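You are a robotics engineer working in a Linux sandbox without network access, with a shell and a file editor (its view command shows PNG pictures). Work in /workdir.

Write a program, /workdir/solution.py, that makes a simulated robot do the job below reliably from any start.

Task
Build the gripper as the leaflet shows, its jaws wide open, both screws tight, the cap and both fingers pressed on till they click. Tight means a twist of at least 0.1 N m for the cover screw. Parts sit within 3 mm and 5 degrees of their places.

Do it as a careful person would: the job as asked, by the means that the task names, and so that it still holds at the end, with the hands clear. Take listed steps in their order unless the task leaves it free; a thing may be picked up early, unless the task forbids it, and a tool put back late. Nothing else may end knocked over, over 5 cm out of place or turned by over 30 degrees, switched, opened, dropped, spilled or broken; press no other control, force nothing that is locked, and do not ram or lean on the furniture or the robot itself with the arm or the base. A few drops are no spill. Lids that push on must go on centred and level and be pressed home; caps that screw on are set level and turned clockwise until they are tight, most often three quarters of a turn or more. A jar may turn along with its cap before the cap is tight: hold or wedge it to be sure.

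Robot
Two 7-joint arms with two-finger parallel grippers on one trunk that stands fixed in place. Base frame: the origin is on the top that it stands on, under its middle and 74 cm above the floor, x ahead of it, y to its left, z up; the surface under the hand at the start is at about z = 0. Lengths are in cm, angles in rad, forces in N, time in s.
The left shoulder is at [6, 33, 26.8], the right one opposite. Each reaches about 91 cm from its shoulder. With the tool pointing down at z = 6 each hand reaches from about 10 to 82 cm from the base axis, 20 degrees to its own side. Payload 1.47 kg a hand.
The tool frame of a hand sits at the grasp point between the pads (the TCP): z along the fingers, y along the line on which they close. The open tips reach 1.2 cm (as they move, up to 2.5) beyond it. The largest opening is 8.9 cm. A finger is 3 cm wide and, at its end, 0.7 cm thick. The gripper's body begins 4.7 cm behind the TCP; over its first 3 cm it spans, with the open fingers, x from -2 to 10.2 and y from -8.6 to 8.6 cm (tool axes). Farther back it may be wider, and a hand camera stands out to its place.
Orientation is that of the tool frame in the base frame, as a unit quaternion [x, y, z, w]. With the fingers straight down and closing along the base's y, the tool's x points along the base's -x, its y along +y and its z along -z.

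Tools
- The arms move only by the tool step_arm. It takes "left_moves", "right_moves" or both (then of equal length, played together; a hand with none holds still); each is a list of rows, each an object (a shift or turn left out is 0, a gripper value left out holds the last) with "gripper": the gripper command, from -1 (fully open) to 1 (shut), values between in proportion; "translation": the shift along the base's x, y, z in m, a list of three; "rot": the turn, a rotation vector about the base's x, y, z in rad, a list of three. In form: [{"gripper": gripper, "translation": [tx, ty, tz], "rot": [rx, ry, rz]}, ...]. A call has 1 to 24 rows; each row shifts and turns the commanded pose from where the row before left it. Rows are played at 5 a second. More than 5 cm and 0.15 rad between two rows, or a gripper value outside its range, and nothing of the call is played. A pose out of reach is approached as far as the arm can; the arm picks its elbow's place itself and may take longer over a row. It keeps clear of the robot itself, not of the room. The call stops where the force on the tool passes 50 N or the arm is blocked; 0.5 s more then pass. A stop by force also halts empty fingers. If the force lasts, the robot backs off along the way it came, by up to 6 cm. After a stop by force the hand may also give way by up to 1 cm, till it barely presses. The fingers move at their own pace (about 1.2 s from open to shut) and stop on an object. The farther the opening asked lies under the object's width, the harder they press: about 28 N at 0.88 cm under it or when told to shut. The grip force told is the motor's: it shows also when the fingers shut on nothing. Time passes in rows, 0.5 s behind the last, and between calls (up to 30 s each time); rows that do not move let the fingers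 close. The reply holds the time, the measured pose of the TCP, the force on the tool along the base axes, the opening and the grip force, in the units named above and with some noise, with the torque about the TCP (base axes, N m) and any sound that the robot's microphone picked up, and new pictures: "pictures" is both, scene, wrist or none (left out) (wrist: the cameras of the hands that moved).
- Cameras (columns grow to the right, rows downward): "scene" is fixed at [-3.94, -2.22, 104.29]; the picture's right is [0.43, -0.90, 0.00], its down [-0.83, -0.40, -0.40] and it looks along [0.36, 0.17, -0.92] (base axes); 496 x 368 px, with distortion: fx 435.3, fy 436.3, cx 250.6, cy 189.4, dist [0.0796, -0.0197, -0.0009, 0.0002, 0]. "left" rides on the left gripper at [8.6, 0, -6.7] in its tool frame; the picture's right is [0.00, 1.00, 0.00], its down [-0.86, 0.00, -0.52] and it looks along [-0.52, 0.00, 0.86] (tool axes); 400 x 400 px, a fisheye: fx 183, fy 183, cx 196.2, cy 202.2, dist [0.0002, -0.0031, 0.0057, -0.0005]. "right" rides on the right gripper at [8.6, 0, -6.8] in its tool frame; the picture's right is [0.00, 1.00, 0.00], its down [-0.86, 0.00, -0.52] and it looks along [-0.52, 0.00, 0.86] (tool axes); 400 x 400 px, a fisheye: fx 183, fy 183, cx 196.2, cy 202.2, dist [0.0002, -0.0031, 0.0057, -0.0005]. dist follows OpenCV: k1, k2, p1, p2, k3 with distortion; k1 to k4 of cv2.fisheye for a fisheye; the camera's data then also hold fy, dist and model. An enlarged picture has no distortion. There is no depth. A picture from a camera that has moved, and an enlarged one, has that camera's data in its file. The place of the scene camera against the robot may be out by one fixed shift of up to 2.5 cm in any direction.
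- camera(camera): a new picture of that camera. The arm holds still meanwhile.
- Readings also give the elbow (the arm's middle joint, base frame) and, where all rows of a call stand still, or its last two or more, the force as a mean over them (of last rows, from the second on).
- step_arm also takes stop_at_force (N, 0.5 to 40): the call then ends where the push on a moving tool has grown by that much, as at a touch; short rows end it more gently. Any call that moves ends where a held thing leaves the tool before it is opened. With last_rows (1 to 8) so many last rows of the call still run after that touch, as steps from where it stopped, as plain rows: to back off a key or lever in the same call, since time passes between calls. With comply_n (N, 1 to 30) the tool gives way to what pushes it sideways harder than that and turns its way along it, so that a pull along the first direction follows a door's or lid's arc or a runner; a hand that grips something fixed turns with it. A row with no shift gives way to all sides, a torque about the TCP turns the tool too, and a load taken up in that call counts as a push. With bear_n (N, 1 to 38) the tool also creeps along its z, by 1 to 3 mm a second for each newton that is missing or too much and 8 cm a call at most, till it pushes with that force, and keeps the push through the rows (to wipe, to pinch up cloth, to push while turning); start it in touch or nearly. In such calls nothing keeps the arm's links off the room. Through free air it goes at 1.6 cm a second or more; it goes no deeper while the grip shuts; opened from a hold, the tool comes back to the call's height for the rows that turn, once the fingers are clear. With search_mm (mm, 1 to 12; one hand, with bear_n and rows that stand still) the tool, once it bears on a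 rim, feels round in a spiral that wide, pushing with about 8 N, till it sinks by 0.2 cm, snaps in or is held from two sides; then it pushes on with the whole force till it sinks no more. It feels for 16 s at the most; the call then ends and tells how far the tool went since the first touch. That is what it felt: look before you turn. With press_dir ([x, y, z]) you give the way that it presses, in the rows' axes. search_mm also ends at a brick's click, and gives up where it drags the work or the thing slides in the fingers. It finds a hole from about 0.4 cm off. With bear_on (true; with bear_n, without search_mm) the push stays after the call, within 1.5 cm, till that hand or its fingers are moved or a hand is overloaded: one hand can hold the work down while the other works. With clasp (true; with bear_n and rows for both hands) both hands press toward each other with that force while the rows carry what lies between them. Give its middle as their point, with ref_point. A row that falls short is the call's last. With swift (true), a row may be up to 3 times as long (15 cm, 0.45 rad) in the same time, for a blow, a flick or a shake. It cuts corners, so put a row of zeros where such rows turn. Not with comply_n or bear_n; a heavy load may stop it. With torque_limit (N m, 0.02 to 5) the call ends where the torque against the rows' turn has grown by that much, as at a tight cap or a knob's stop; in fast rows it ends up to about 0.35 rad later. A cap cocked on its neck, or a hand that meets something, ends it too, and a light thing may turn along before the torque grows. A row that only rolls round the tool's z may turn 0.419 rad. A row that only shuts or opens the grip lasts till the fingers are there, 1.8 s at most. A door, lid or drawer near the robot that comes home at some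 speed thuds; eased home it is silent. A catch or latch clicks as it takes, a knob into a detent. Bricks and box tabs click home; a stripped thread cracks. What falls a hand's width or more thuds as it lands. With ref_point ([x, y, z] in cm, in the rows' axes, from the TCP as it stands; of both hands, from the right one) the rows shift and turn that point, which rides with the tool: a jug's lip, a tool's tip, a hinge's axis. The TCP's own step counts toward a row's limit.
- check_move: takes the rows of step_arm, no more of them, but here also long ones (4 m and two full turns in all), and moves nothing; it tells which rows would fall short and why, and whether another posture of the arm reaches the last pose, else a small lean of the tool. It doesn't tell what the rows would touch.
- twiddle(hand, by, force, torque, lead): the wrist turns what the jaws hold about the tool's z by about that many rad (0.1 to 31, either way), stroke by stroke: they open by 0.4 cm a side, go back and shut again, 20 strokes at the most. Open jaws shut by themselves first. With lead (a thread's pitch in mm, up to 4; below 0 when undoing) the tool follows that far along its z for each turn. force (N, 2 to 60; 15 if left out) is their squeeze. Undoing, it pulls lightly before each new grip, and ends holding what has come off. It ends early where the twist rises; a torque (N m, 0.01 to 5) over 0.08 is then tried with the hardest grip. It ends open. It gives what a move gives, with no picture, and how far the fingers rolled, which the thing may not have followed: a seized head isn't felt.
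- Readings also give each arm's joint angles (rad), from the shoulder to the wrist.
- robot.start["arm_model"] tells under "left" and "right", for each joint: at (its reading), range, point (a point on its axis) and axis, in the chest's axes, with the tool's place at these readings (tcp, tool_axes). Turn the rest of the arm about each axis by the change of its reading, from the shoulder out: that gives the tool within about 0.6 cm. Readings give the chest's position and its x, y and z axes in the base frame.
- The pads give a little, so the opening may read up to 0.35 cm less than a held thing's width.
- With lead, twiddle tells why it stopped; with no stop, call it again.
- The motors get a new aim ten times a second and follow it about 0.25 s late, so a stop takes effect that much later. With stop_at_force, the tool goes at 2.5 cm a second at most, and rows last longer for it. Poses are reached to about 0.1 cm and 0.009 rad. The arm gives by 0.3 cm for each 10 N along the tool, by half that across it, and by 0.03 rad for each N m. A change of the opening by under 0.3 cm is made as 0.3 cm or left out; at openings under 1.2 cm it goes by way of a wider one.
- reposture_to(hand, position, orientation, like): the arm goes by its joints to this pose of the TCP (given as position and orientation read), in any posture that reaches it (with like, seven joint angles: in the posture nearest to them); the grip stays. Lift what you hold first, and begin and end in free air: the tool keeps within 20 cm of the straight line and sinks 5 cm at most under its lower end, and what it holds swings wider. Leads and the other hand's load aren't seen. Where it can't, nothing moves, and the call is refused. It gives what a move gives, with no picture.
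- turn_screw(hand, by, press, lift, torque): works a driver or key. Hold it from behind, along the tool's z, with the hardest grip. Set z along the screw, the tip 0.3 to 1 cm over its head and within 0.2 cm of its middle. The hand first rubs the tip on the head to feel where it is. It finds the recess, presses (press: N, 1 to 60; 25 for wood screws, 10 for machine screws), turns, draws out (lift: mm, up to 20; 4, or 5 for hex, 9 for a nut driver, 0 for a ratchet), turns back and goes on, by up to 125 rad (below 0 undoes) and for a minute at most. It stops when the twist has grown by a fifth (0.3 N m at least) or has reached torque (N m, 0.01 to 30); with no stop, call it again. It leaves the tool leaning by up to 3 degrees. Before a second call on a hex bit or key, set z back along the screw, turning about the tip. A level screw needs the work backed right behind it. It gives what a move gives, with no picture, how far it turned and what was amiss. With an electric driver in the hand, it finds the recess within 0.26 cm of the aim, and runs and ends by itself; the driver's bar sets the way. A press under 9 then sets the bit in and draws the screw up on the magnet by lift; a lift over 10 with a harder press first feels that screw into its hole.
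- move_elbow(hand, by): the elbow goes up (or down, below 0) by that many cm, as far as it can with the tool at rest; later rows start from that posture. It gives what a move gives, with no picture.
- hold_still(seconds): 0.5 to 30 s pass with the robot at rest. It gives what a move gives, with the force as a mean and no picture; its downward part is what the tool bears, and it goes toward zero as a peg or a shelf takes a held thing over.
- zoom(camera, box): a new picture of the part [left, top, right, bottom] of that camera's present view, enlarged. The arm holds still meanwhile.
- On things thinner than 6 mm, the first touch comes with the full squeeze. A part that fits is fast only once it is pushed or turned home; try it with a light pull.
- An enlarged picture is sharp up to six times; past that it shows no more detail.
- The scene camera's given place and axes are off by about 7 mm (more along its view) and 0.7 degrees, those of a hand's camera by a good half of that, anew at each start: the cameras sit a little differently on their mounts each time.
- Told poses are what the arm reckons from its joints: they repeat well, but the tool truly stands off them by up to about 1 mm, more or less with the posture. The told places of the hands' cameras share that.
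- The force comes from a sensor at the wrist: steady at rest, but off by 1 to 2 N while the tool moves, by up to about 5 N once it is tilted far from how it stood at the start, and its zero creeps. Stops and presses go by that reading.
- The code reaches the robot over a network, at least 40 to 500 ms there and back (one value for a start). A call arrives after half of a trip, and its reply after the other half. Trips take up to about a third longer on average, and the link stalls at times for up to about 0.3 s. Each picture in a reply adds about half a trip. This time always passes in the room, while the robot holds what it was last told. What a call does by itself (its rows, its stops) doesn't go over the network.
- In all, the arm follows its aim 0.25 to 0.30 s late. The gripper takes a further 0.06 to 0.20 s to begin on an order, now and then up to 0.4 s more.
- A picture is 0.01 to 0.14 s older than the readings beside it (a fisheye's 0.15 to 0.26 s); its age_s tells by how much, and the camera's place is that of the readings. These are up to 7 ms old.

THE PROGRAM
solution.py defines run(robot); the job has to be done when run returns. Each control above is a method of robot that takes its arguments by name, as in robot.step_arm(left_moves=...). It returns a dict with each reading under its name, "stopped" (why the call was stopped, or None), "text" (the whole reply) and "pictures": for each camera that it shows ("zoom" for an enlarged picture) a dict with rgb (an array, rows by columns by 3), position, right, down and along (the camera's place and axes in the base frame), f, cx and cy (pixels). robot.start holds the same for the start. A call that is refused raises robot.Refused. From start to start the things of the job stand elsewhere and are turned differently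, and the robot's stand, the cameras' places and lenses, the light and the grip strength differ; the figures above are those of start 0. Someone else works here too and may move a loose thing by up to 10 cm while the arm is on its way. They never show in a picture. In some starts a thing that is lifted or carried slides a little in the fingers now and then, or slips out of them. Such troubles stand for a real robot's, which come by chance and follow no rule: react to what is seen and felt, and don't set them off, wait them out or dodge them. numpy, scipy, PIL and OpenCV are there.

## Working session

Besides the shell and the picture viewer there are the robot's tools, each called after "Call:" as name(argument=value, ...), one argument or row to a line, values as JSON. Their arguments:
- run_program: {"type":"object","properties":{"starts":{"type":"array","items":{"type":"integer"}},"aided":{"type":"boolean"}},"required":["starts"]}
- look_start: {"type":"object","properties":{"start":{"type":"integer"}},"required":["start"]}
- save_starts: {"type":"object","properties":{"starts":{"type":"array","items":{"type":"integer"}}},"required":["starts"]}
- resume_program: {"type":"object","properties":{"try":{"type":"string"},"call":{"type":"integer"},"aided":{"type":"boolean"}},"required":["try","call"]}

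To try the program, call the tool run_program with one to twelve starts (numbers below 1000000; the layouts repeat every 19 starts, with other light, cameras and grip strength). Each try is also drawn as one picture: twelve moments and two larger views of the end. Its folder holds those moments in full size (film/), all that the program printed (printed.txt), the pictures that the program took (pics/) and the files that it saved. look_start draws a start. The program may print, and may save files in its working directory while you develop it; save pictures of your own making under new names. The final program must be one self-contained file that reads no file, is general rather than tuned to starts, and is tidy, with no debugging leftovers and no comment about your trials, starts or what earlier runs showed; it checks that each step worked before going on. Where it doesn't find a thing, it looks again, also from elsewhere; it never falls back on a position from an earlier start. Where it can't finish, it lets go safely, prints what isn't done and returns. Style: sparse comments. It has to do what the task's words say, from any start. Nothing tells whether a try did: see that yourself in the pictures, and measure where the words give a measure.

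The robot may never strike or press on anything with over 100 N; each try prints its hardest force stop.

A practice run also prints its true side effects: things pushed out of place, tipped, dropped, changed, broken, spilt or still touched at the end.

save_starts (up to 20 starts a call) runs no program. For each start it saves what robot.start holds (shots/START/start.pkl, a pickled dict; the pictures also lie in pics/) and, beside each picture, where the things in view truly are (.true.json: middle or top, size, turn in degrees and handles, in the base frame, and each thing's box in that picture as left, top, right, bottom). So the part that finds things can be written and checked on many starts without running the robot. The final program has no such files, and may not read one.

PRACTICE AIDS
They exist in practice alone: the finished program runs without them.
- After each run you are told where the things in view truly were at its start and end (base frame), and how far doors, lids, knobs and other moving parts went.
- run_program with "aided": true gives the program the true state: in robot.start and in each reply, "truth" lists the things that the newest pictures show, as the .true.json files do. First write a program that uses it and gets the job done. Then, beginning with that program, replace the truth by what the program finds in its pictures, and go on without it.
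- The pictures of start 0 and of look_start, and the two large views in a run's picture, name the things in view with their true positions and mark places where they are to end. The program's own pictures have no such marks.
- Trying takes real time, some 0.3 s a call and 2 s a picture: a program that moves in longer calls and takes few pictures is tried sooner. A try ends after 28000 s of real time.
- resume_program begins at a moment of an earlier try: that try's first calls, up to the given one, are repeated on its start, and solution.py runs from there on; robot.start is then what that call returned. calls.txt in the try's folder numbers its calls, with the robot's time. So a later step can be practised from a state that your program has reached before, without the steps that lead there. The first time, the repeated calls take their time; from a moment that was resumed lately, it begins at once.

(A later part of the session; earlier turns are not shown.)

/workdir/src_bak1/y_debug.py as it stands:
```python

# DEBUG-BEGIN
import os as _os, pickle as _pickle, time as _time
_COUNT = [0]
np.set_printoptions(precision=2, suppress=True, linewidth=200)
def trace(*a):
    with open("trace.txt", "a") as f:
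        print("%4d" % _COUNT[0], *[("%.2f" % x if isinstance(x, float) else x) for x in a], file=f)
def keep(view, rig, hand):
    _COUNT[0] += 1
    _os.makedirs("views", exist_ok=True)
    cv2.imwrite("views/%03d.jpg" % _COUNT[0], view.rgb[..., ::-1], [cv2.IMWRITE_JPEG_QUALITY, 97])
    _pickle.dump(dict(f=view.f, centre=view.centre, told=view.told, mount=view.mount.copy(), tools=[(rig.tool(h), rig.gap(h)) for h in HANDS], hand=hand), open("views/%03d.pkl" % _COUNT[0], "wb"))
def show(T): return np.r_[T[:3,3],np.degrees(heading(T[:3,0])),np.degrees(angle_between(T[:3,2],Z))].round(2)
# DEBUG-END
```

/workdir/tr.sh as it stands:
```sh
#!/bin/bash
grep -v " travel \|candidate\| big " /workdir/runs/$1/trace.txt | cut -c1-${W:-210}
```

```bash
cd /workdir && cat src/g_grasp.py src/h_handle.py
```

```text
# ---------------------------------------------------------------- choosing grasps

# Where each kind can be pinched: the middle, the line on which the jaws close, the width, how poor a hold it is.
PINCHES = {
    BODY: [((x, 0, 5.2), Y, 5.8, 0) for x in (-4.5, 4.5)],
    SLIDE: [((0, 0, 2.6), X, 1.0, 0), ((0, 0, 2.6), Y, 1.0, 0), ((0, 0, 0.5), Y, 4.7, 3), ((0, 1.6, 0.5), X, 1.6, 3),
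            ((4.2, -1.8, 0.49), Z, 0.98, 3)],
    PINION: [((0, 0, 2.1), Y, 1.2, 0), ((0, 0, 0.5), X, 2.84, 3)],
    COVER: [((0, 0, 0.45), Y, 5.8, 0), ((4, 0, 0.45), Y, 5.8, 1), ((-4, 0, 0.45), Y, 5.8, 1)],
    SCREW: [((0, 0, 1.36), Y, 1.09, 0), ((0, 0, 0.35), Y, 0.574, 1)],
    BUSH: [((0, 0, 1.22), Y, 2.4, 0), ((0, 0, 0.2), Y, 1.78, 1)],
    CAP: [((0, 0, 0.9), Y, 2.2, 0), ((0, 0, 0.2), Y, 2.2, 1)],
    FINGER: [((0, 0, 1.6), Y, 2.0, 0), ((0.5, 0, 1.6), Y, 2.0, 0.3), ((0, 0, 1.6), X, 2.0, 0.2), ((0.3, 0, 3.6), Y, 1.8, 0.5)],
    PAD: [((0.385, 0, 2.3), Y, 2.2, 0), ((0.385, 0, 1.55), Y, 2.2, 0.2), ((0.07, 0, 2.6), X, 1.405, 0.5)],
    DRIVER: [((0, 0, 11.3), Y, 2.64, 0), ((0, 0, 17.0), Y, 3.26, 1)],
}


def opening(width):
    return max(2.0, width + 1.1)


def way_out(tool):
    """The steepest way up that slips a thing out from between the open jaws."""
    return unit(Z - tool[:3, 1] * tool[2, 1])


def backed(tool, way, by):
    return shift(*way * by) @ tool


class Grasps:
    """All ways to pinch a kind of thing, as tool poses in its frame. Those of one 'stance' differ by a shift alone."""

    def __init__(self, kind):
        rows, pitches = [], np.arange(24 if kind.period else 13) * PI / 12
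        for stance, ((middle, axis, width, poor), pitch, flip) in enumerate(itertools.product(PINCHES[kind], pitches, (0, PI))):
            T = pose(middle) @ swung(np.eye(4), Y, axis) @ turn(Y, pitch) @ turn(Z, flip)
            rows += [(T @ shift(off, 0, depth - tip_reach(width)), width, stance, poor + 0.4 * off ** 2 + max(0, 1.15 - depth) ** 2)
                     for off in (-1.1, -0.6, 0, 0.6, 1.1) for depth in (0.3, 0.5, 0.75, 1.1)]
        self.kind, (self.poses, self.widths, self.stances, self.costs) = kind, map(np.array, zip(*rows))
        for width in np.unique(self.widths):
            some = np.flatnonzero(self.widths == width)
            room = distances(placed(self.poses[some], hand_balls(width + 0.3)), blocks_of(kind.bulk, np.eye(4)))
            self.costs[some[room < 0.09]] = np.inf

    def costs_at(self, poses, blocks, among, aloft=False):
        """How awkward each grasp is with the thing at each of the poses; infinite where the hand has no room."""
        costs = np.full((len(poses), len(self.poses)), np.inf)
        for width in np.unique(self.widths):
            balls = np.vstack([hand_balls(opening(width))] + [jaw_balls(width)] * int(width > 2.5))
            balls[balls[:, 3] > 0.9, 3] += 0.5
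            for row, T in zip(costs, poses):
                some = np.flatnonzero(among & (self.widths == width))
                tools = T @ self.poses[some]
                if not aloft:
                    above = (tools[:, 2, :3] @ balls[:, :3].T - balls[:, 3]).min(1) + tools[:, 2, 3]
                    good = (above > 0.1) & (tools[:, 2, 2] < 0.1) & (np.abs(tools[:, 2, 1]) < 0.7)
                    some, tools = some[good], tools[good]
                if len(some):
                    room = (distances if aloft else clearance)(placed(tools, balls), blocks)
                    tilt = 0 if aloft else np.arccos(np.clip(-tools[:, 2, 2], -1, 1))
                    row[some] = np.where(room > 0.1, 0.7 * tilt ** 2 + 2.5 * np.maximum(0, 0.45 - room), np.inf)
        return costs


Plan = collections.namedtuple("Plan", "cost hand index grasp width poses")


class Planner:
    def __init__(self, rig, scene):
        self.rig, self.scene, self.cache = rig, scene, {}

    def grasps(self, kind):
        if kind not in self.cache:
            self.cache[kind] = Grasps(kind)
        return self.cache[kind]

    def end(self, thing, poses, among=True):
        """The poses of a thing at one end of its way, with the costs of all grasps there."""
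        grasps = self.grasps(thing.kind)
        blocks = self.scene.blocks([thing]) + COLUMNS + TRUNK
        return np.array(poses), grasps.costs_at(poses, blocks, np.isfinite(grasps.costs) & among)

    def easiest(self, hand, thing, ends, extra=0.0):
        """The best plan for this hand to hold the thing alike at all the ends, or None."""
        grasps, arm, blocks = self.grasps(thing.kind), self.rig.arms[hand], self.scene.blocks([thing])
        stretches = [arm.stretch(poses[:, None] @ grasps.poses) for poses, _ in ends]
        costs = [np.where(s < 6, c + 0.3 * s, np.inf) for (_, c), s in zip(ends, stretches)]
        known = [np.full((len(c), grasps.stances.max() + 1), np.nan) for c in costs]
        for _ in range(60):
            totals = [c + np.nan_to_num(k, nan=0.5, posinf=np.inf)[:, grasps.stances] for c, k in zip(costs, known)]
            total = grasps.costs + extra + sum(t.min(0) for t in totals)
            g = total.argmin()
            if np.isinf(total[g]):
                break
            chosen, stance = [t[:, g].argmin() for t in totals], grasps.stances[g]
            unknown = [(k[i], poses[i] @ grasps.poses[g]) for k, i, (poses, _) in zip(known, chosen, ends) if np.isnan(k[i, stance])]
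            if not unknown:
                return Plan(total[g], hand, g, grasps.poses[g], grasps.widths[g], [poses[i] for i, (poses, _) in zip(chosen, ends)])
            row, tool = unknown[0]
            found = self.rig.postures(hand, [backed(tool, way_out(tool), 6), tool], blocks, opening(grasps.widths[g]), alone=True)
            row[stance] = 0.6 * found[0][0] if found else np.inf
        return None

    def direct(self, thing, start, goals, among=True):
        """The best plan to take the thing and bring it to one of the goals in the same grasp, or None."""
        ends, best = [start, self.end(thing, goals, among & np.isfinite(start[1]).any(0))], None
        for hand in sorted(HANDS, key=lambda h: h != thing.seen_by):
            plan = self.easiest(hand, thing, ends, 0.8 * (hand != thing.seen_by))
            best = plan if plan and (best is None or plan.cost < best.cost) else best
        return best

    def staging(self, thing, start, goal):
        """A plan to lay the thing down in the open, in a way that is nearer to being fit for the goal."""
        kind, grasps, spot = thing.kind, self.grasps(thing.kind), self.scene.free_spot(thing.kind.shape.radius)
        usable = [np.isfinite(grasps.costs_at(kind.twins(kind.lying(down)), [], np.isfinite(grasps.costs))).any(0) for down in kind.downs]
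        wanted, order = np.isfinite(goal[1]).any(0), []
        for _ in kind.downs:
            order += [i for i, some in enumerate(usable) if i not in order and (some & wanted).any()]
            wanted = np.any([wanted] + [usable[i] for i in order], axis=0)
        for i, rise in itertools.product(order or [0], (0.08, 1.0, 2.2)):
            lying = kind.twins(kind.lying(kind.downs[i]))[::1 if kind.period else 12]
            plan = self.direct(thing, start, [shift(*spot + rise * Z) @ turn(Z, a * PI / 4) @ T for a in range(8) for T in lying])
            if plan:
                return plan
        return None

    def beside(self, thing, held, width, goal):
        """The thing's turns about itself, and for each the costs of the grasps next to a hand that holds it so."""
        rolls = thing.kind.twins(np.eye(4))[::1 if thing.kind.period else 6]
        blocks = hand_blocks(held, width) + hand_blocks(held, opening(width))
        return rolls, 2 * self.grasps(thing.kind).costs_at(rolls, blocks, np.isfinite(goal[1]).any(0), aloft=True)

    def receive(self, hand, thing, rolls, costs, goal):
        """The plan for this hand to take the thing over and bring it to the goal, and the turn it refers to; or None."""
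        plan = self.easiest(hand, thing, [goal], costs.min(0))
        return plan and (plan, rolls[costs[:, plan.index].argmin()])

    def relay(self, thing, start, goal):
        """Plans for one hand to take the thing and for the other to take it over, or None."""
        grasps, best = self.grasps(thing.kind), None
        first = grasps.costs + start[1].min(0)
        pairs = [(g, *self.beside(thing, grasps.poses[g], grasps.widths[g], goal)) for g in np.argsort(first)[:150] if np.isfinite(first[g])]
        totals = np.array([first[g] + (costs.min(0) + grasps.costs + goal[1].min(0)).min() for g, _, costs in pairs])
        for i, hand in itertools.product(np.argsort(totals)[:10], HANDS):
            if np.isfinite(totals[i]) and (best is None or totals[i] < best[0] - 1.2):
                g, rolls, costs = pairs[i]
                plan = self.easiest(hand, thing, [start], np.where(np.arange(len(first)) == g, 0.8 * (hand != thing.seen_by), np.inf))
                passed = plan and self.receive(other(hand), thing, rolls, costs, goal)
                if passed and (best is None or plan.cost + passed[0].cost < best[0]):
                    best = plan.cost + passed[0].cost, plan, passed
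        return best and best[1:]

    def meeting(self, giver, held, taken, gap):
        """A pose in the air for a thing, at which both grasps can be had, or None."""
        rig, blocks, taker = self.rig, self.scene.blocks(), other(giver)
        middle = np.array([min(38, self.scene.one(LEAFLET).T[0, 3] - 14), 0, 29])
        poses = np.array([pose(middle + rig.random.normal(0, 2, 3), R) @ pose(-(held + taken)[:3, 3] / 2)
                          for R in Rotation.random(600, 1).as_matrix()])
        ease = 0
        for hand, grasp in ((giver, held), (taker, taken)):
            tools = poses @ grasp
            ease = ease + tools[:, :3, 2] @ unit(unit(middle - rig.arms[hand].points[0]) - 0.7 * Z) - rig.arms[hand].stretch(tools)
        found = []
        for T in poses[np.argsort(-ease)[:30]]:
            first = rig.postures(giver, [T @ held, T @ held @ shift(z=-7)], blocks, margin=2, alone=True)
            second = first and rig.postures(taker, [T @ taken @ shift(z=-7), T @ taken], blocks, gap, 2, alone=True)
            if second:
                a, b = rig.arms[giver].balls(first[0][1])[0], rig.arms[taker].balls(second[0][1])[0]
                if (norm(a[:, None, :3] - b[:, :3], axis=-1) - a[:, None, 3] - b[:, 3]).min() > 10:
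                    found.append((first[0][0] + second[0][0], T))
            if len(found) > 4:
                break
        return min(found, key=lambda f: f[0])[1] if found else None

# ---------------------------------------------------------------- taking and putting down

HELD = (0.3, 0.1, 0.3, 0.03, 0.15, 0.03)       # how far a thing may stray in the jaws, along the tool's axes
SEEN = (0.15, 0.15, 0.04, 0.005, 0.005, 0.03)  # how far a thing just measured may seem to have moved


class Hold:
    """A thing in a hand; 'T' is its pose in the tool frame."""

    def __init__(self, thing, T, width):
        self.thing, self.T, self.width = thing, T, width


class Hands:
    def __init__(self, rig, scene):
        self.rig, self.scene, self.planner, self.holds = rig, scene, Planner(rig, scene), {}

    def where(self, hand):
        return self.rig.tool(hand) @ self.holds[hand].T

    def tool_for(self, hand, T):
        return T @ inv(self.holds[hand].T)

    def gripping(self, hand):
        """Whether the hand still holds its thing; one that is gone is noted as lost."""
        hold = self.holds[hand]
        if self.rig.gap(hand) > hold.width / 2:
            return True
        self.scene.lost.append((hold.thing.kind, carry(self.where(hand), hold.thing.kind.shape.middle)))
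        self.forget(hand)
        self.rig.jaws(hand, WIDEST)
        return False

    def check(self, hand):
        if hand in self.holds and not self.gripping(hand):
            raise Failed("a thing left the jaws")

    def forget(self, hand):
        self.rig.load[hand] = NO_LOAD
        return self.holds.pop(hand).thing

    def move(self, hand, goal, step=4.0, **options):
        """A straight move that must not be cut short, unless by a touch that was asked for."""
        stopped = self.rig.line(hand, goal, step, **options)
        self.check(hand)
        if stopped and not ("stop_at_force" in options and stopped != "fell short"):
            raise Failed(stopped)
        return stopped

    def go(self, hand, poses, blocks):
        arrived = self.rig.reach(hand, poses, blocks)
        self.check(hand)
        if not arrived:
            raise Failed("no clear way")

    def close_on(self, hand, thing, T, width):
        rig, shape = self.rig, thing.kind.shape
        rig.jaws(hand, 0)
        rig.rest(hand)
        trace("closed", hand, thing.kind.name, "gap", rig.gap(hand), "width", width, rig.force(hand))
        if not width - 0.42 < rig.gap(hand) < width + 0.25:
            rig.jaws(hand, max(opening(width), rig.gap(hand) + 0.8))
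            return False
        self.holds[hand] = Hold(thing, inv(rig.tool(hand)) @ T, width)
        points = shape.points[::max(1, len(shape.points) // 50)]
        rig.load[hand] = np.c_[carry(self.holds[hand].T, points), np.full(len(points), 0.1)]
        return True

    def pick(self, thing, plan):
        rig, scene, hand, shape = self.rig, self.scene, plan.hand, thing.kind.shape
        thing.T, thing.seen_by = plan.poses[0], None
        tool = thing.T @ plan.grasp
        way = way_out(tool)
        trace("pick", hand, thing.kind.name, "cost", plan.cost, "grasp", show(plan.grasp), "tool", show(tool))
        scene.park(other(hand))
        rig.jaws(hand, opening(plan.width))
        self.go(hand, [backed(tool, way, 6), tool], scene.blocks())
        model = Model(shape, thing.T, SEEN)
        views = fit([rig.snap(hand, thing.middle, min(shape.radius + 1.5, 9))], [model], 0.3, scene.screens([thing]), 0.01)
        trace("last look", show6(gap_between(thing.T, model.T)), model.share, model.length)
        sketch(views, [model], "last")
        if model.share < 0.5 and model.length > 2:
            raise Failed(f"the {thing.kind.name} has moved")
        tool = model.T @ plan.grasp
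        self.move(hand, backed(tool, way, 2.2), 1.0)
        self.move(hand, tool, 0.2, stop_at_force=5)
        trace("down", show6(gap_between(tool, rig.tool(hand))), rig.force(hand))
        if norm((rig.tool(hand) - tool)[:3, 3]) > 0.3 or not self.close_on(hand, thing, model.T, plan.width):
            self.move(hand, backed(tool, way, 6), 1.0)
            raise Failed(f"no grip on the {thing.kind.name}")
        scene.things.remove(thing)
        self.move(hand, backed(tool, Z, 0.6), 0.3)
        self.move(hand, backed(tool, Z, 6), 1.5)

    def let_go(self, hand, rise=5.0):
        """Opens the jaws and draws them up; the thing is loose again."""
        width, T = self.holds[hand].width, self.where(hand)
        thing = self.forget(hand)
        thing.T, tool = T, self.rig.aim[hand]
        self.scene.things.append(thing)
        self.rig.jaws(hand, opening(width))
        self.move(hand, backed(tool, way_out(tool), 1.0), 0.35)
        self.move(hand, backed(tool, way_out(tool), rise), 1.5)
        return thing

    def measure_held(self, hand):
        """Corrects the pose of the held thing from the hand's own camera."""
        hold, tool = self.holds[hand], self.rig.tool(hand)
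        shape = hold.thing.kind.shape
        view = self.rig.snap(hand, carry(self.where(hand), shape.middle), min(shape.radius + 1.2, 9))
        best = None
        for x, z, pitch in itertools.product((0, -0.5, 0.5), (0, 0.5, 1.0), (0, -0.2, 0.2)):
            model = Model(shape, tool @ shift(x, 0, 2 + z) @ turn(Y, pitch) @ shift(z=-2) @ hold.T, HELD, tool)
            fit([view], [model], 0.35, wobble=0.01)
            best = model if best is None or model.gain > best.gain else best
            if best is model and model.share > 0.66:
                break
        trace("held", show6(gap_between(hold.T, inv(tool) @ best.T)), best.share, best.length, (x, z, pitch))
        sketch([view], [best], "held")
        if best.share > 0.5:
            hold.T = inv(tool) @ best.T

    def put(self, hand, goal):
        """Sets the held thing down at the goal."""
        tool = self.tool_for(hand, goal)
        self.go(hand, [backed(tool, Z, 6), tool], self.scene.blocks())
        self.measure_held(hand)
        tool = self.tool_for(hand, goal)
        self.move(hand, backed(tool, Z, 1.5), 1.0)
        self.move(hand, tool, 0.12, stop_at_force=3)
        return self.let_go(hand)

    def hand_over(self, giver, plan, roll):
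        """Passes the held thing to the other hand, which takes it as planned. Tells whether the arms could meet."""
        rig, scene, taker, thing = self.rig, self.scene, plan.hand, self.holds[giver].thing
        taken = roll @ plan.grasp
        T = self.planner.meeting(giver, inv(self.holds[giver].T), taken, opening(plan.width))
        if T is None:
            return False
        tool = self.tool_for(giver, T)
        scene.park(taker)
        self.go(giver, [tool, tool @ shift(z=-7)], scene.blocks())
        self.measure_held(giver)
        rig.jaws(taker, WIDEST)
        T, views = self.where(giver) @ roll, []
        tool, blocks = T @ plan.grasp, scene.blocks() + hand_blocks(rig.tool(giver), rig.gap(giver))
        self.go(taker, [tool @ shift(z=-8), tool], blocks)
        for nudge in (shift(-2, 4, -6), shift(-2, -4, -6), shift(0, 0, -4.5)):
            self.move(taker, tool @ nudge, 1.5)
            views.append(rig.snap(taker, carry(T, thing.kind.shape.middle), min(thing.kind.shape.radius + 1.5, 9)))
        model = Model(thing.kind.shape, T, (0.5, 0.5, 0.5, 0.1, 0.1, 0.1))
        for slack in (0.5, 0.15):
            fit(views, [model], slack, wobble=0.03)
        trace("handover", show6(gap_between(T, model.T)), model.share, model.length)
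        sketch(views, [model], "handover")
        self.check(giver)
        if model.share < 0.5:
            raise Failed(f"the {thing.kind.name} is not seen in the other hand")
        tool = model.T @ plan.grasp
        rig.jaws(taker, opening(plan.width))
        self.move(taker, tool @ shift(z=-4), 1.0)
        self.move(taker, tool, 0.2, stop_at_force=4)
        if norm((rig.tool(taker) - tool)[:3, 3]) > 0.3 or not self.close_on(taker, thing, model.T, plan.width):
            self.move(taker, tool @ shift(z=-8), 1.0)
            raise Failed(f"the other hand got no grip on the {thing.kind.name}")
        rig.jaws(giver, opening(self.holds[giver].width) + 0.5)
        self.forget(giver)
        self.move(giver, rig.aim[giver] @ shift(z=-7), 1.0)
        self.check(taker)
        scene.park(giver)
        return True

    def take(self, thing, goals, among=True):
        """Gets the thing into a hand that can bring it to one of the goals; gives that hand and that goal."""
        planner, scene = self.planner, self.scene
        for _ in range(2):
            start = planner.end(thing, thing.kind.twins(thing.T))
            plan, passed = planner.direct(thing, start, goals, among), None
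            if plan is None:
                goal = planner.end(thing, goals, among)
                plan, passed = planner.relay(thing, start, goal) or (planner.staging(thing, start, goal), "down")
            if plan is None:
                raise Failed(f"no way to take the {thing.kind.name}")
            if plan.hand == thing.seen_by:
                break
            if not scene.inspect(plan.hand, thing):
                scene.lose(thing)
                raise Failed(f"the {thing.kind.name} has moved")
        self.pick(thing, plan)
        if passed == "down":
            self.put(plan.hand, plan.poses[1])
            raise Failed(f"the {thing.kind.name} had to be laid down first")
        if passed:
            if not self.hand_over(plan.hand, *passed):
                raise Failed("the hands cannot meet")
            plan = passed[0]
        return plan.hand, plan.poses[-1]

    def empty(self):
        """Lays down whatever the hands still hold, and clears them away."""
        rig, scene = self.rig, self.scene
        for hand in list(self.holds):
            rig.rest(hand, 8)
            if self.gripping(hand):
                self.lay_down(hand)
        for hand in HANDS:
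            scene.park(hand)

    def lay_down(self, hand):
        rig, scene, kind = self.rig, self.scene, self.holds[hand].thing.kind
        scene.park(other(hand))
        spot, blocks = scene.free_spot(kind.shape.radius), scene.blocks()
        balls = hand_balls(opening(self.holds[hand].width))
        lying = [T for down in kind.downs for T in kind.twins(kind.lying(down))]
        tools = np.array([self.tool_for(hand, T) for T in lying])
        rises = np.maximum(0.08, 0.15 - clearance(placed(tools, balls), []))
        for i, yaw in itertools.product(np.argsort(rises + 0.3 * tools[:, 2, 2])[:3], np.arange(8) * PI / 4):
            goal = shift(*spot + rises[i] * Z) @ turn(Z, yaw) @ lying[i]
            tool = self.tool_for(hand, goal)
            if rig.postures(hand, [backed(tool, Z, 6), tool], blocks):
                return self.put(hand, goal)
        raise Failed(f"no place to lay the {kind.name} down")
```

```bash
cd /workdir && cat src/i_job.py src/y_debug.py fits.py dev.py x3.py
```

```text
# ---------------------------------------------------------------- the job

# A step: the part, what it goes on, its places there, how high above them it starts to go in, and the push to stop at.
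Step = collections.namedtuple("Step", "kind host seats entry force")
HALF_TURNS = (np.eye(4), turn(Z, PI))
STEPS = [
    Step(SLIDE, BODY, [R @ shift(-POST, 0, FLOOR) for R in HALF_TURNS], 1.1, 4),
    Step(PINION, BODY, [shift(z=FLOOR)], 3.9, 4),
    Step(COVER, BODY, [shift(z=RIM)], 2.3, 5),
    Step(SCREW, BODY, [R @ shift(HOLE, 0, LID - 1.19) for R in HALF_TURNS], 1.19, 3),
    Step(BUSH, BODY, [shift(z=LID - 0.75)], 1.45, 5),
    Step(CAP, BODY, [shift(z=7.86)], 0.94, 6),
    Step(FINGER, SLIDE, [shift(z=1.98)], 1.42, 6),
    Step(PAD, FINGER, [shift(1.03, 0, 2.41)], 2.15, 4),
]


class Job:
    def __init__(self, robot):
        self.rig = Rig(robot)
        self.scene = Scene(self.rig)
        self.hands = Hands(self.rig, self.scene)

    def open_seats(self, step):
        """The places of this step that are still empty, as (host, seat)."""
        built = self.scene.built()
        taken = [t.middle for t in built if t.kind is step.kind]
        return [(host, seat) for host in built if host.kind is step.host for seat in step.seats
                if all(norm(carry(host.T @ seat, step.kind.shape.middle) - p) > 2 for p in taken)]

    def compare(self, hand, host, point, half, slack, watched):
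        """Measures the held part and what it goes on in the same pictures."""
        rig, scene, hold = self.rig, self.scene, self.hands.holds[hand]
        views = [rig.snap(h, point, half) for h in (hand, other(hand))[:1 + watched]]
        tool, wobble = rig.tool(hand), (0.01, 0.25)[:1 + watched]
        held, whole = Model(hold.thing.kind.shape, self.hands.where(hand), HELD, tool), scene.assembly()
        views = fit(views, [held, whole], slack, wobble=wobble)
        views = fit(views, [held, whole], 0.08, wobble=wobble)
        trace("compare", "held", show6(gap_between(hold.T, inv(tool) @ held.T)), held.share, held.length, "body", show6(gap_between(whole.prior, whole.T)), whole.share, "drift", views[-1].drift)
        self.hands.check(hand)
        sketch(views, [held, whole], "compare")
        if whole.share < 0.5:
            raise Failed("the body is not where it was")
        scene.move_body(whole.T)
        if host.kind is not BODY:
            base = Model(host.kind.shape, host.T, (0.1, 0.1, 0.05, 0.02, 0.02, 0.05))
            views = fit(views, [held, base], 0.08, scene.screens([host]), wobble)
            trace("  host", show6(gap_between(host.T, base.T)), base.share, base.length)
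            if base.share > 0.5:
                host.T = base.T
        if held.share < 0.45:
            raise Failed(f"the {hold.thing.kind.name} has shifted in the jaws")
        hold.T = inv(tool) @ held.T
        return views

    def insert(self, hand, step, host, seat):
        rig, scene, hands, kind = self.rig, self.scene, self.hands, step.kind

        def tool_at(height):
            goal = host.T @ shift(z=height) @ seat
            return hands.tool_for(hand, goal if kind.period else kind.twin(goal, hands.where(hand)))

        def mouth():
            return carry(host.T, np.r_[seat[:2, 3], step.seats[0][2, 3] + step.entry])

        near = max(3.0, kind.shape.radius + 1.5)
        first = hands.tool_for(hand, host.T @ seat)
        hands.go(hand, [backed(first, Z, step.entry + 4), first], scene.blocks())
        hands.measure_held(hand)
        views = self.compare(hand, host, (mouth() + scene.one(BODY).T[:3, 3] + 6 * Z) / 2, 9, 0.5, False)
        hands.move(hand, tool_at(step.entry + 1.0), 0.8)
        watched = scene.take_view(other(hand), mouth() + 0.7 * Z, 0.45, 23, (1.1, 0.95, 0.8), views,
                                  avoid=hand_blocks(tool_at(0), rig.gap(hand) + 1) + hand_blocks(tool_at(6), rig.gap(hand)))
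        self.compare(hand, host, mouth(), max(near, 6.5), 0.4, watched)
        for attempt in range(4):
            hands.move(hand, tool_at(step.entry + 0.35), 0.2)
            self.compare(hand, host, mouth(), near, 0.3, watched)
            trace("  error", show6(gap_between(rig.tool(hand), tool_at(step.entry + 0.35))), "aim", show6(gap_between(rig.tool(hand), rig.aim[hand])))
            hands.move(hand, tool_at(step.entry + 0.12), 0.1)
            trace("  error", show6(gap_between(rig.tool(hand), tool_at(step.entry + 0.12))), rig.force(hand))
            hands.move(hand, tool_at(0), 0.1, stop_at_force=step.force)
            left = (rig.tool(hand) - tool_at(0))[2, 3]
            trace("  descent", "left", left, show6(gap_between(rig.tool(hand), tool_at(0))), rig.force(hand))
            sketch([rig.snap(h, mouth(), near) for h in HANDS], [Model(kind.shape, hands.where(hand), FREE), scene.assembly()], "down")
            if kind in (CAP, FINGER) and left < step.entry - 0.25:
                for force in (6, 6, 6, 6, 6):
                    hands.move(hand, tool_at(-0.8), 0.06, stop_at_force=force)
                    rig.rest(hand)
                    trace("  push", "left", (rig.tool(hand) - tool_at(0))[2, 3], (rig.aim[hand] - tool_at(0))[2, 3], rig.force(hand))
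                left = 0
            if left < step.entry - 0.5 and (left < 0.15 or kind is SCREW):
                return self.verify(hand, hands.let_go(hand), host, seat, watched)
            hands.move(hand, backed(rig.aim[hand], Z, step.entry + 0.8 - left), 0.3)
        raise Failed(f"the {kind.name} does not go in")

    def verify(self, hand, thing, host, seat, watched):
        rig, scene, shape = self.rig, self.scene, thing.kind.shape
        views = [rig.snap(h, thing.middle, max(4.5, shape.radius + 1.5)) for h in (hand, other(hand))[:1 + watched]]
        part, whole = Model(shape, thing.T, (0.3, 0.3, 0.3, 0.1, 0.1, 0.1)), scene.assembly()
        for slack in (0.4, 0.1):
            views = fit(views, [part, whole], slack, wobble=(0.01, 0.25)[:1 + watched])
        sketch(views, [part, whole], "verify")
        scene.move_body(whole.T)
        wanted = host.seat @ seat
        found = thing.kind.twin(inv(whole.T) @ part.T, wanted)
        trace("verify", thing.kind.name, show6(gap_between(wanted, found)), part.share, whole.share, "body", show(whole.T))
        thing.T, thing.seat = part.T, found
        scene.park(other(hand))

    def build_in(self, step):
        thing, seats = self.scene.seek(step.kind), self.open_seats(step)
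        hand, goal = self.hands.take(thing, [T for host, seat in seats for T in step.kind.twins(host.T @ seat)])
        middle = step.kind.shape.middle
        host = min(seats, key=lambda s: norm(carry(s[0].T @ s[1], middle) - carry(goal, middle)))[0]
        self.insert(hand, step, host, inv(host.T) @ goal)

    # ---- the screws

    def drive(self, hand, screw):
        rig, scene, hands, body = self.rig, self.scene, self.hands, self.scene.one(BODY)

        def tool_at(height):
            tip = body.T @ shift(*screw.seat[:2, 3], screw.seat[2, 3] + SCREW.shape.high[2] + height)
            return hands.tool_for(hand, DRIVER.twin(tip, hands.where(hand)))

        first = min((hands.tool_for(hand, T) for T in DRIVER.twins(body.T @ shift(*screw.seat[:2, 3], LID + 1.5))),
                    key=lambda T: min([c + abs(q[6]) for c, q in rig.postures(hand, [T], scene.blocks())] + [99]))
        hands.go(hand, [backed(first, Z, 4), first], scene.blocks())
        hands.measure_held(hand)
        views = self.compare(hand, body, screw.middle + 3 * Z, 10, 0.5, False)
        hands.move(hand, tool_at(2), 0.8)
        watched = scene.take_view(other(hand), screw.middle + 1.5 * Z, 0.45, 23, (1.1, 0.95, 0.8), views,
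                                  avoid=hand_blocks(tool_at(0), rig.gap(hand)))
        self.compare(hand, body, screw.middle + 5 * Z, 10, 0.4, watched)
        hands.move(hand, tool_at(0.9), 0.3)
        self.compare(hand, body, screw.middle + 2 * Z, 5, 0.3, watched)
        hands.move(hand, tool_at(0.6), 0.1)
        trace("driver in tool", show(hands.holds[hand].T), show(rig.tool(hand)))
        for _ in range(3):
            reply = rig.call("turn_screw", hand=hand, by=60, press=10, lift=4, torque=0.2)
            trace("turn_screw", reply["text"].split("chest axes")[-1][50:], rig.force(hand))
            rig.aim[hand] = rig.tool(hand)
            sketch([rig.snap(h, screw.middle, 5) for h in HANDS], [Model(DRIVER.shape, hands.where(hand), FREE), scene.assembly()], "turned")
            break
        hands.move(hand, backed(rig.aim[hand], Z, 3), 0.5)
        self.compare(hand, body, screw.middle + 2 * Z, 8, 0.5, watched)
        scene.park(other(hand))

    def tighten(self):
        scene, hands = self.scene, self.hands
        driver, screws = scene.seek(DRIVER), [t for t in scene.built() if t.kind is SCREW]
        self.rest_pose, grasps = driver.T, hands.planner.grasps(DRIVER)
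        behind = (grasps.poses[:, 2, 2] < -0.999) & (np.abs(grasps.poses[:, 0, 3]) < 0.1) & (grasps.poses[:, 2, 3] > 17)
        hand, _ = hands.take(driver, DRIVER.twins(screws[0].T @ shift(z=2.2))[::3], behind)
        for screw in screws:
            self.drive(hand, screw)
        hold = hands.holds[hand]
        goal = hands.planner.end(driver, DRIVER.twins(self.rest_pose))
        passed = hands.planner.receive(other(hand), driver, *hands.planner.beside(driver, inv(hold.T), hold.width, goal), goal)
        if not passed or not hands.hand_over(hand, *passed):
            raise Failed("the screwdriver cannot be put back")
        hands.put(other(hand), passed[0].poses[0])

    def work(self, steps=STEPS):
        for step in steps:
            failures = 0
            while self.open_seats(step):
                checkpoint(self, "%s%d" % (step.kind.name, len(self.open_seats(step))))
                try:
                    self.build_in(step)
                except Failed as why:
                    trace("RETRY", why)
                    failures += 1
                    self.hands.empty()
                    if failures > 3:
                        raise
            if step.kind is SCREW and not getattr(self, "tight", False):
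                checkpoint(self, "driver")
                self.tighten()
                self.tight = True


# DEBUG-BEGIN
import os as _os, pickle as _pickle, time as _time
_COUNT = [0, 0, 0.0]
np.set_printoptions(precision=2, suppress=True, linewidth=200)
def trace(*a):
    with open("trace.txt", "a") as f:
        print("c%d v%d t%.0f cpu%.0f" % (_COUNT[1], _COUNT[0], _COUNT[2], _time.process_time()), *[("%.2f" % x if isinstance(x, float) else x) for x in a], file=f)
def called(name, arguments, reply):
    _COUNT[1] += 1; _COUNT[2] = reply.get("time", _COUNT[2])
    with open("replies.txt", "a") as f:
        print("== c%d" % _COUNT[1], name, {k: (v if "moves" not in k else "%d x %s" % (len(v), v[0])) for k, v in arguments.items()}, file=f)
        print(reply["text"] if name != "zoom" else "", file=f)
    extra = {k: v for k, v in reply.items() if not k.startswith(("left", "right", "chest", "text", "time", "pictures", "stopped (")) and v is not None and name != "zoom"}
    if extra: trace("  reply", name, str(extra).replace("the force on the tool changed by as much as was asked; the commanded pose now lies on the row's line, as far along as the tool got", "touch"))
def keep(view, rig, hand):
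    _COUNT[0] += 1
    view.number = _COUNT[0]
    _os.makedirs("views", exist_ok=True)
    cv2.imwrite("views/%03d.jpg" % _COUNT[0], view.rgb[..., ::-1], [cv2.IMWRITE_JPEG_QUALITY, 97])
    _pickle.dump(dict(f=view.f, centre=view.centre, told=view.told, mount=view.mount.copy(), tools=[(rig.tool(h), rig.gap(h)) for h in HANDS], hand=hand), open("views/%03d.pkl" % _COUNT[0], "wb"))
def show(T): return np.r_[T[:3,3],np.degrees(heading(T[:3,0])),np.degrees(angle_between(T[:3,2],Z))].round(2)
def show6(d): return (d * (1, 1, 1, 57.3, 57.3, 57.3)).round(2)
def _kinds(): return {k.name: k for k in globals().values() if isinstance(k, Kind)}
def sketch(views, models, name):
    names = {id(k.shape): n for n, k in _kinds().items()}
    with open("fits.pkl", "ab") as f:
        _pickle.dump(dict(name=name, views=[(v.number, v.drift) for v in views], models=[[(names[id(s)], T) for s, T in m.placed()] for m in models]), f)
def checkpoint(job, name):
    trace("checkpoint", name)
    sc, rig = job.scene, job.rig
    start = dict(rig.robot.start)
    _pickle.dump(dict(count=list(_COUNT), start=start, mount=rig.mount, aim=rig.aim, hints=sc.hints, duds=sc.duds, state={k: v for k, v in rig.state.items() if k != "pictures"},
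                      things=[(t.kind.name, {k: v for k, v in vars(t).items() if k not in ("kind", "host")}) for t in sc.things],
                      extra={k: v for k, v in vars(job).items() if k in ("tight", "rest_pose")}), open("check_%s.pkl" % name.replace(" ", "_"), "wb"))
class _Resumed:
    def __init__(self, robot, start): self._robot, self.start = robot, start
    def __getattr__(self, name): return getattr(self._robot, name)
def restore(robot, path):
    d = _pickle.load(open(path, "rb"))
    job = Job(_Resumed(robot, d["start"]))
    rig, sc = job.rig, job.scene
    rig.state.update(d["state"])
    _COUNT[:] = d["count"]
    for h in HANDS: rig.mount[h][:] = d["mount"][h]
    rig.aim, sc.hints, sc.duds = d["aim"], d["hints"], d["duds"]
    for n, v in d["things"]:
        t = Thing(_kinds()[n], None); vars(t).update(v); sc.things.append(t)
    vars(job).update(d["extra"])
    return job
# DEBUG-END
# fits.py rundir [name|-] [first view] [last view] : overlays of saved fits
from dev import *
import sys
d=sys.argv[1]; name=sys.argv[2] if len(sys.argv)>2 else '-'; lo=int(sys.argv[3]) if len(sys.argv)>3 else 0; hi=int(sys.argv[4]) if len(sys.argv)>4 else 9999
K={k.name:k for k in list(globals().values()) if isinstance(k,Kind)}
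f=open(d+'/fits.pkl','rb'); ims=[]
sc=float(os.environ.get('S',1.25))
while True:
    try: r=pickle.load(f)
    except EOFError: break
    if name!='-' and r['name'] not in name.split(','): continue
    for n,drift in r['views']:
        if lo<=n<=hi:
            v=loadview(d,n); v.drift=drift
            im=draw(v,[] if os.environ.get('RAW') else [(K[k].shape,T) for m in r['models'] for k,T in m],sc,r=int(os.environ.get('R',11)))
            cv2.putText(im,'%d %s %s'%(n,r['name'],v.hand),(3,16),0,0.55,(0,255,255),1,cv2.LINE_AA); ims.append(im)
print(len(ims))
mont(ims[:int(os.environ.get('N',12))],'v/a.png',int(os.environ.get('C',4)),1)
import glob,pickle,os,json
for _f in sorted(glob.glob('/workdir/src/*.py')):
    exec(compile(open(_f).read(),_f,'exec'))
from mt import mont
np.set_printoptions(precision=3,suppress=True,linewidth=170)
def draw(view,items,scale=2,gam=0.7,screens=(),r=14):
    im=cv2.resize(view.rgb[...,::-1],None,fx=scale,fy=scale,interpolation=cv2.INTER_CUBIC)
    im=(255*(im/255.)**gam).astype(np.uint8)
    pts,tan,_=Model(list(items),np.eye(4),[1]*6).outline(view,list(screens)) if items else ([],0,0)
    if not len(pts): return im
    px,n=view.normals(pts,tan)
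    miss,st,_=view.nearest_edges(px,n,0.8,2.0)
    for p,m,s in zip(px,miss,st):
        q=((p+0.5)*scale-0.5)*16
        cv2.circle(im,(int(q[0]),int(q[1])),r,(0,255,0) if s>0.5 and abs(m)<1.3 else (255,0,255),-1,cv2.LINE_AA,4)
    return im
def trace(*a): print(*[("%.2f" % x if isinstance(x, float) else x) for x in a])
def loadview(d,n,mount=None):
    m=pickle.load(open(f'{d}/views/{n:03d}.pkl','rb')); T=m['told']
    v=View(dict(rgb=cv2.imread(f'{d}/views/{n:03d}.jpg')[...,::-1].copy(),f=m['f'],cx=m['centre'][0],cy=m['centre'][1],position=T[:3,3],right=T[:3,0],down=T[:3,1],along=T[:3,2]),m['mount'] if mount is None else mount[m['hand']])
    v.hand=m['hand']; v.tools=m['tools'] if 'tools' in m else [(m['tool'],m['gap'])]
    v.screens=ROBOT+[s for T,g in v.tools for s in hand_screens(T,g)]
    return v
def truth(i):
    seen={}
    for c in ['scene','left','right']:
        for t in json.load(open(f'/workdir/shots/{i%19}/pics/000_{c}.true.json'))['things']: seen[(t['name'],tuple(t['centre']))]=t
    return list(seen.values())
def show(T): return np.r_[T[:3,3],np.degrees(heading(T[:3,0])),np.degrees(angle_between(T[:3,2],Z))].round(2)
def loadall(d,mount=None): return [loadview(d,int(os.path.basename(f)[:3]),mount) for f in sorted(glob.glob(d+'/views/*.pkl'))]
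def mosaic(views,s=4,z=0):
    xs=np.arange(80,-8,-1/s); ys=np.arange(80,-80,-1/s); YY,XX=np.meshgrid(ys,xs); P=np.dstack([XX,YY,0*XX+z])
    best=np.full(XX.shape,1e9); out=np.zeros(XX.shape+(3,),np.uint8)
    for v in views:
        uv=v.project(P).astype(np.float32); d=np.abs(uv-200).max(2); m=(d<best)&(d<200); best[m]=d[m]
        out[m]=cv2.remap(cv2.GaussianBlur(v.rgb,(0,0),0.3*12/s)[...,::-1],uv,None,cv2.INTER_LINEAR)[m]
    return out
def run(robot):
    job = Job(robot)
    job.scene.survey()
    try:
        job.work(STEPS[:3])
        checkpoint(job, "end")
    except Failed as e:
        trace("FAILED", e); print(e)
```

```bash
cd /workdir && ls runs | tail -20; ls v | head -50; ./tr.sh 014_start0 | tail -40
```

```text
006_start0
007_start0
008_start0
008_start19
009_start0
009_start20
010_start0
011_start0
011_start10
011_start12
011_start14
011_start17
011_start2
011_start6
011_start8
012_start0
012_start2
012_start8
013_start0
014_start0
a.png
b.png
c.png
m0.png
m1.png
m2.png
s10.png
scenes.png
c269 v97 t433 cpu5 verify cover [-0.   -0.01  0.02  0.64  0.03  0.05] 0.90 0.76 body [32.21  8.41 -0.01 77.97  0.49]
c270 v97 t436 cpu5 checkpoint screw2
c281 v100 t450 cpu6 identify screw 0.62/6.6 0.61/6.6 0.33/-0.1 0.60/6.2
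c281 v100 t450 cpu6 inspect right screw 3 [ 23.24   5.97   0.25 154.27  75.03] True [ 23.25   5.96   0.26 143.64  76.43] low 0.01 0.62 0.83
c281 v100 t450 cpu10 pick right screw cost 1.98 grasp [ -2.12   0.     1.93 180.   105.  ] tool [ 22.15   6.78   2.78 -36.36 178.57]
c286 v101 t462 cpu10 last look [-0.   -0.02 -0.    0.03  0.04 -0.2 ] 0.72 9.01
c288 v101 t468 cpu10 down [ 0.   -0.02  0.04  0.13  0.12  0.09] [0.3 0.  0.3]
c290 v101 t470 cpu10 closed right screw gap 1.07 width 1.09 [0.3 0.1 0.3]
c296 v102 t481 cpu10 held [-1.07  0.01  0.99  0.03 -5.24 -0.11] 0.59 8.61 (0.5, 1.0, 0.2)
c301 v102 t491 cpu10 RETRY the screw had to be laid down first
c303 v102 t497 cpu10 checkpoint screw2
c315 v104 t519 cpu11 refused right [ 1.44  0.23  0.    2.08 -0.46  0.85 -1.38] it found no way there; nothing moved
c316 v104 t520 cpu11 refused right [ 1.4   0.23  0.05  2.08 -0.48  0.85 -1.38] it found no way there; nothing moved
c319 v105 t524 cpu12 identify screw 0.09/-1000.1 0.56/6.5 0.27/-1.4 0.57/6.5
c319 v105 t524 cpu12 inspect right screw 3 [16.49 17.08  0.25 10.26 76.1 ] True [16.48 17.08  0.25 12.75 76.48] low 0.00 0.57 0.75
c319 v105 t524 cpu15 pick right screw cost 1.88 grasp [ -2.12   0.     1.93 180.   105.  ] tool [  17.83   17.38    2.77 -167.25  178.52]
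c322 v106 t531 cpu15 last look [-0.02 -0.01 -0.    0.01 -0.02 -0.04] 0.56 9.01
c324 v106 t537 cpu15 down [-0.02  0.    0.05 -0.06 -0.08  0.03] [0.2 0.2 0.1]
c326 v106 t540 cpu15 closed right screw gap 1.07 width 1.09 [0.1 0.1 0. ]
c332 v107 t546 cpu15 held [ 0.09 -0.02 -0.02 -0.39 -0.9   1.37] 0.72 8.01 (0, 0, 0)
c337 v107 t556 cpu15 RETRY the screw had to be laid down first
c339 v107 t561 cpu15 checkpoint screw2
c347 v110 t574 cpu16 identify screw 0.64/8.2 0.63/8.2 0.32/-0.3 0.63/8.2
c347 v110 t574 cpu16 inspect left screw 3 [ 45.11  10.18   0.16 -21.32  76.26] True [45.11 10.18  0.16  0.86 76.47] low -0.09 0.64 0.91
c347 v110 t574 cpu19 pick left screw cost 2.61 grasp [ -2.12   0.     1.93 180.   105.  ] tool [  46.49   10.2     2.67 -179.14  178.53]
c351 v111 t584 cpu20 last look [ 0.01 -0.02  0.    0.   -0.04 -0.09] 0.60 8.81
c353 v111 t589 cpu20 down [-0.02 -0.03  0.02  0.01 -0.17  0.26] [0.3 0.  1.5]
c355 v111 t592 cpu20 closed left screw gap 1.04 width 1.09 [0.2 0.  1.5]
c365 v112 t609 cpu20 held [-0.12 -0.11 -0.09 -0.22 -0.44  0.78] 0.79 7.61 (0, 0, 0)
c370 v112 t619 cpu20 RETRY the screw had to be laid down first
c372 v112 t623 cpu20 checkpoint screw2
c384 v115 t648 cpu23 identify screw 0.57/6.1 0.57/6.0 0.32/-0.2 0.53/5.2
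c384 v115 t648 cpu23 inspect right screw 3 [  18.17   12.92    0.22 -104.94   75.74] True [ 18.17  12.93   0.23 -89.86  76.49] low -0.02 0.56 0.83
c384 v115 t648 cpu26 pick right screw cost 2.33 grasp [ -2.12   0.     1.93 180.   105.  ] tool [ 18.17  11.55   2.74  90.14 178.51]
c388 v116 t658 cpu26 last look [-0.01 -0.03  0.   -0.03  0.    0.1 ] 0.69 8.96
c390 v116 t664 cpu26 down [ 0.02  0.   -0.01  0.32 -0.16 -0.25] [0.1 0.3 0.2]
c392 v116 t666 cpu26 closed right screw gap 1.07 width 1.09 [0.1 0.2 0.4]
c399 v117 t677 cpu26 held [ 0.03 -0.02 -0.07 -0.18  0.79  0.72] 0.75 7.61 (0, 0, 0)
c404 v117 t687 cpu26 RETRY the screw had to be laid down first
c406 v117 t691 cpu26 FAILED the screw had to be laid down first
```

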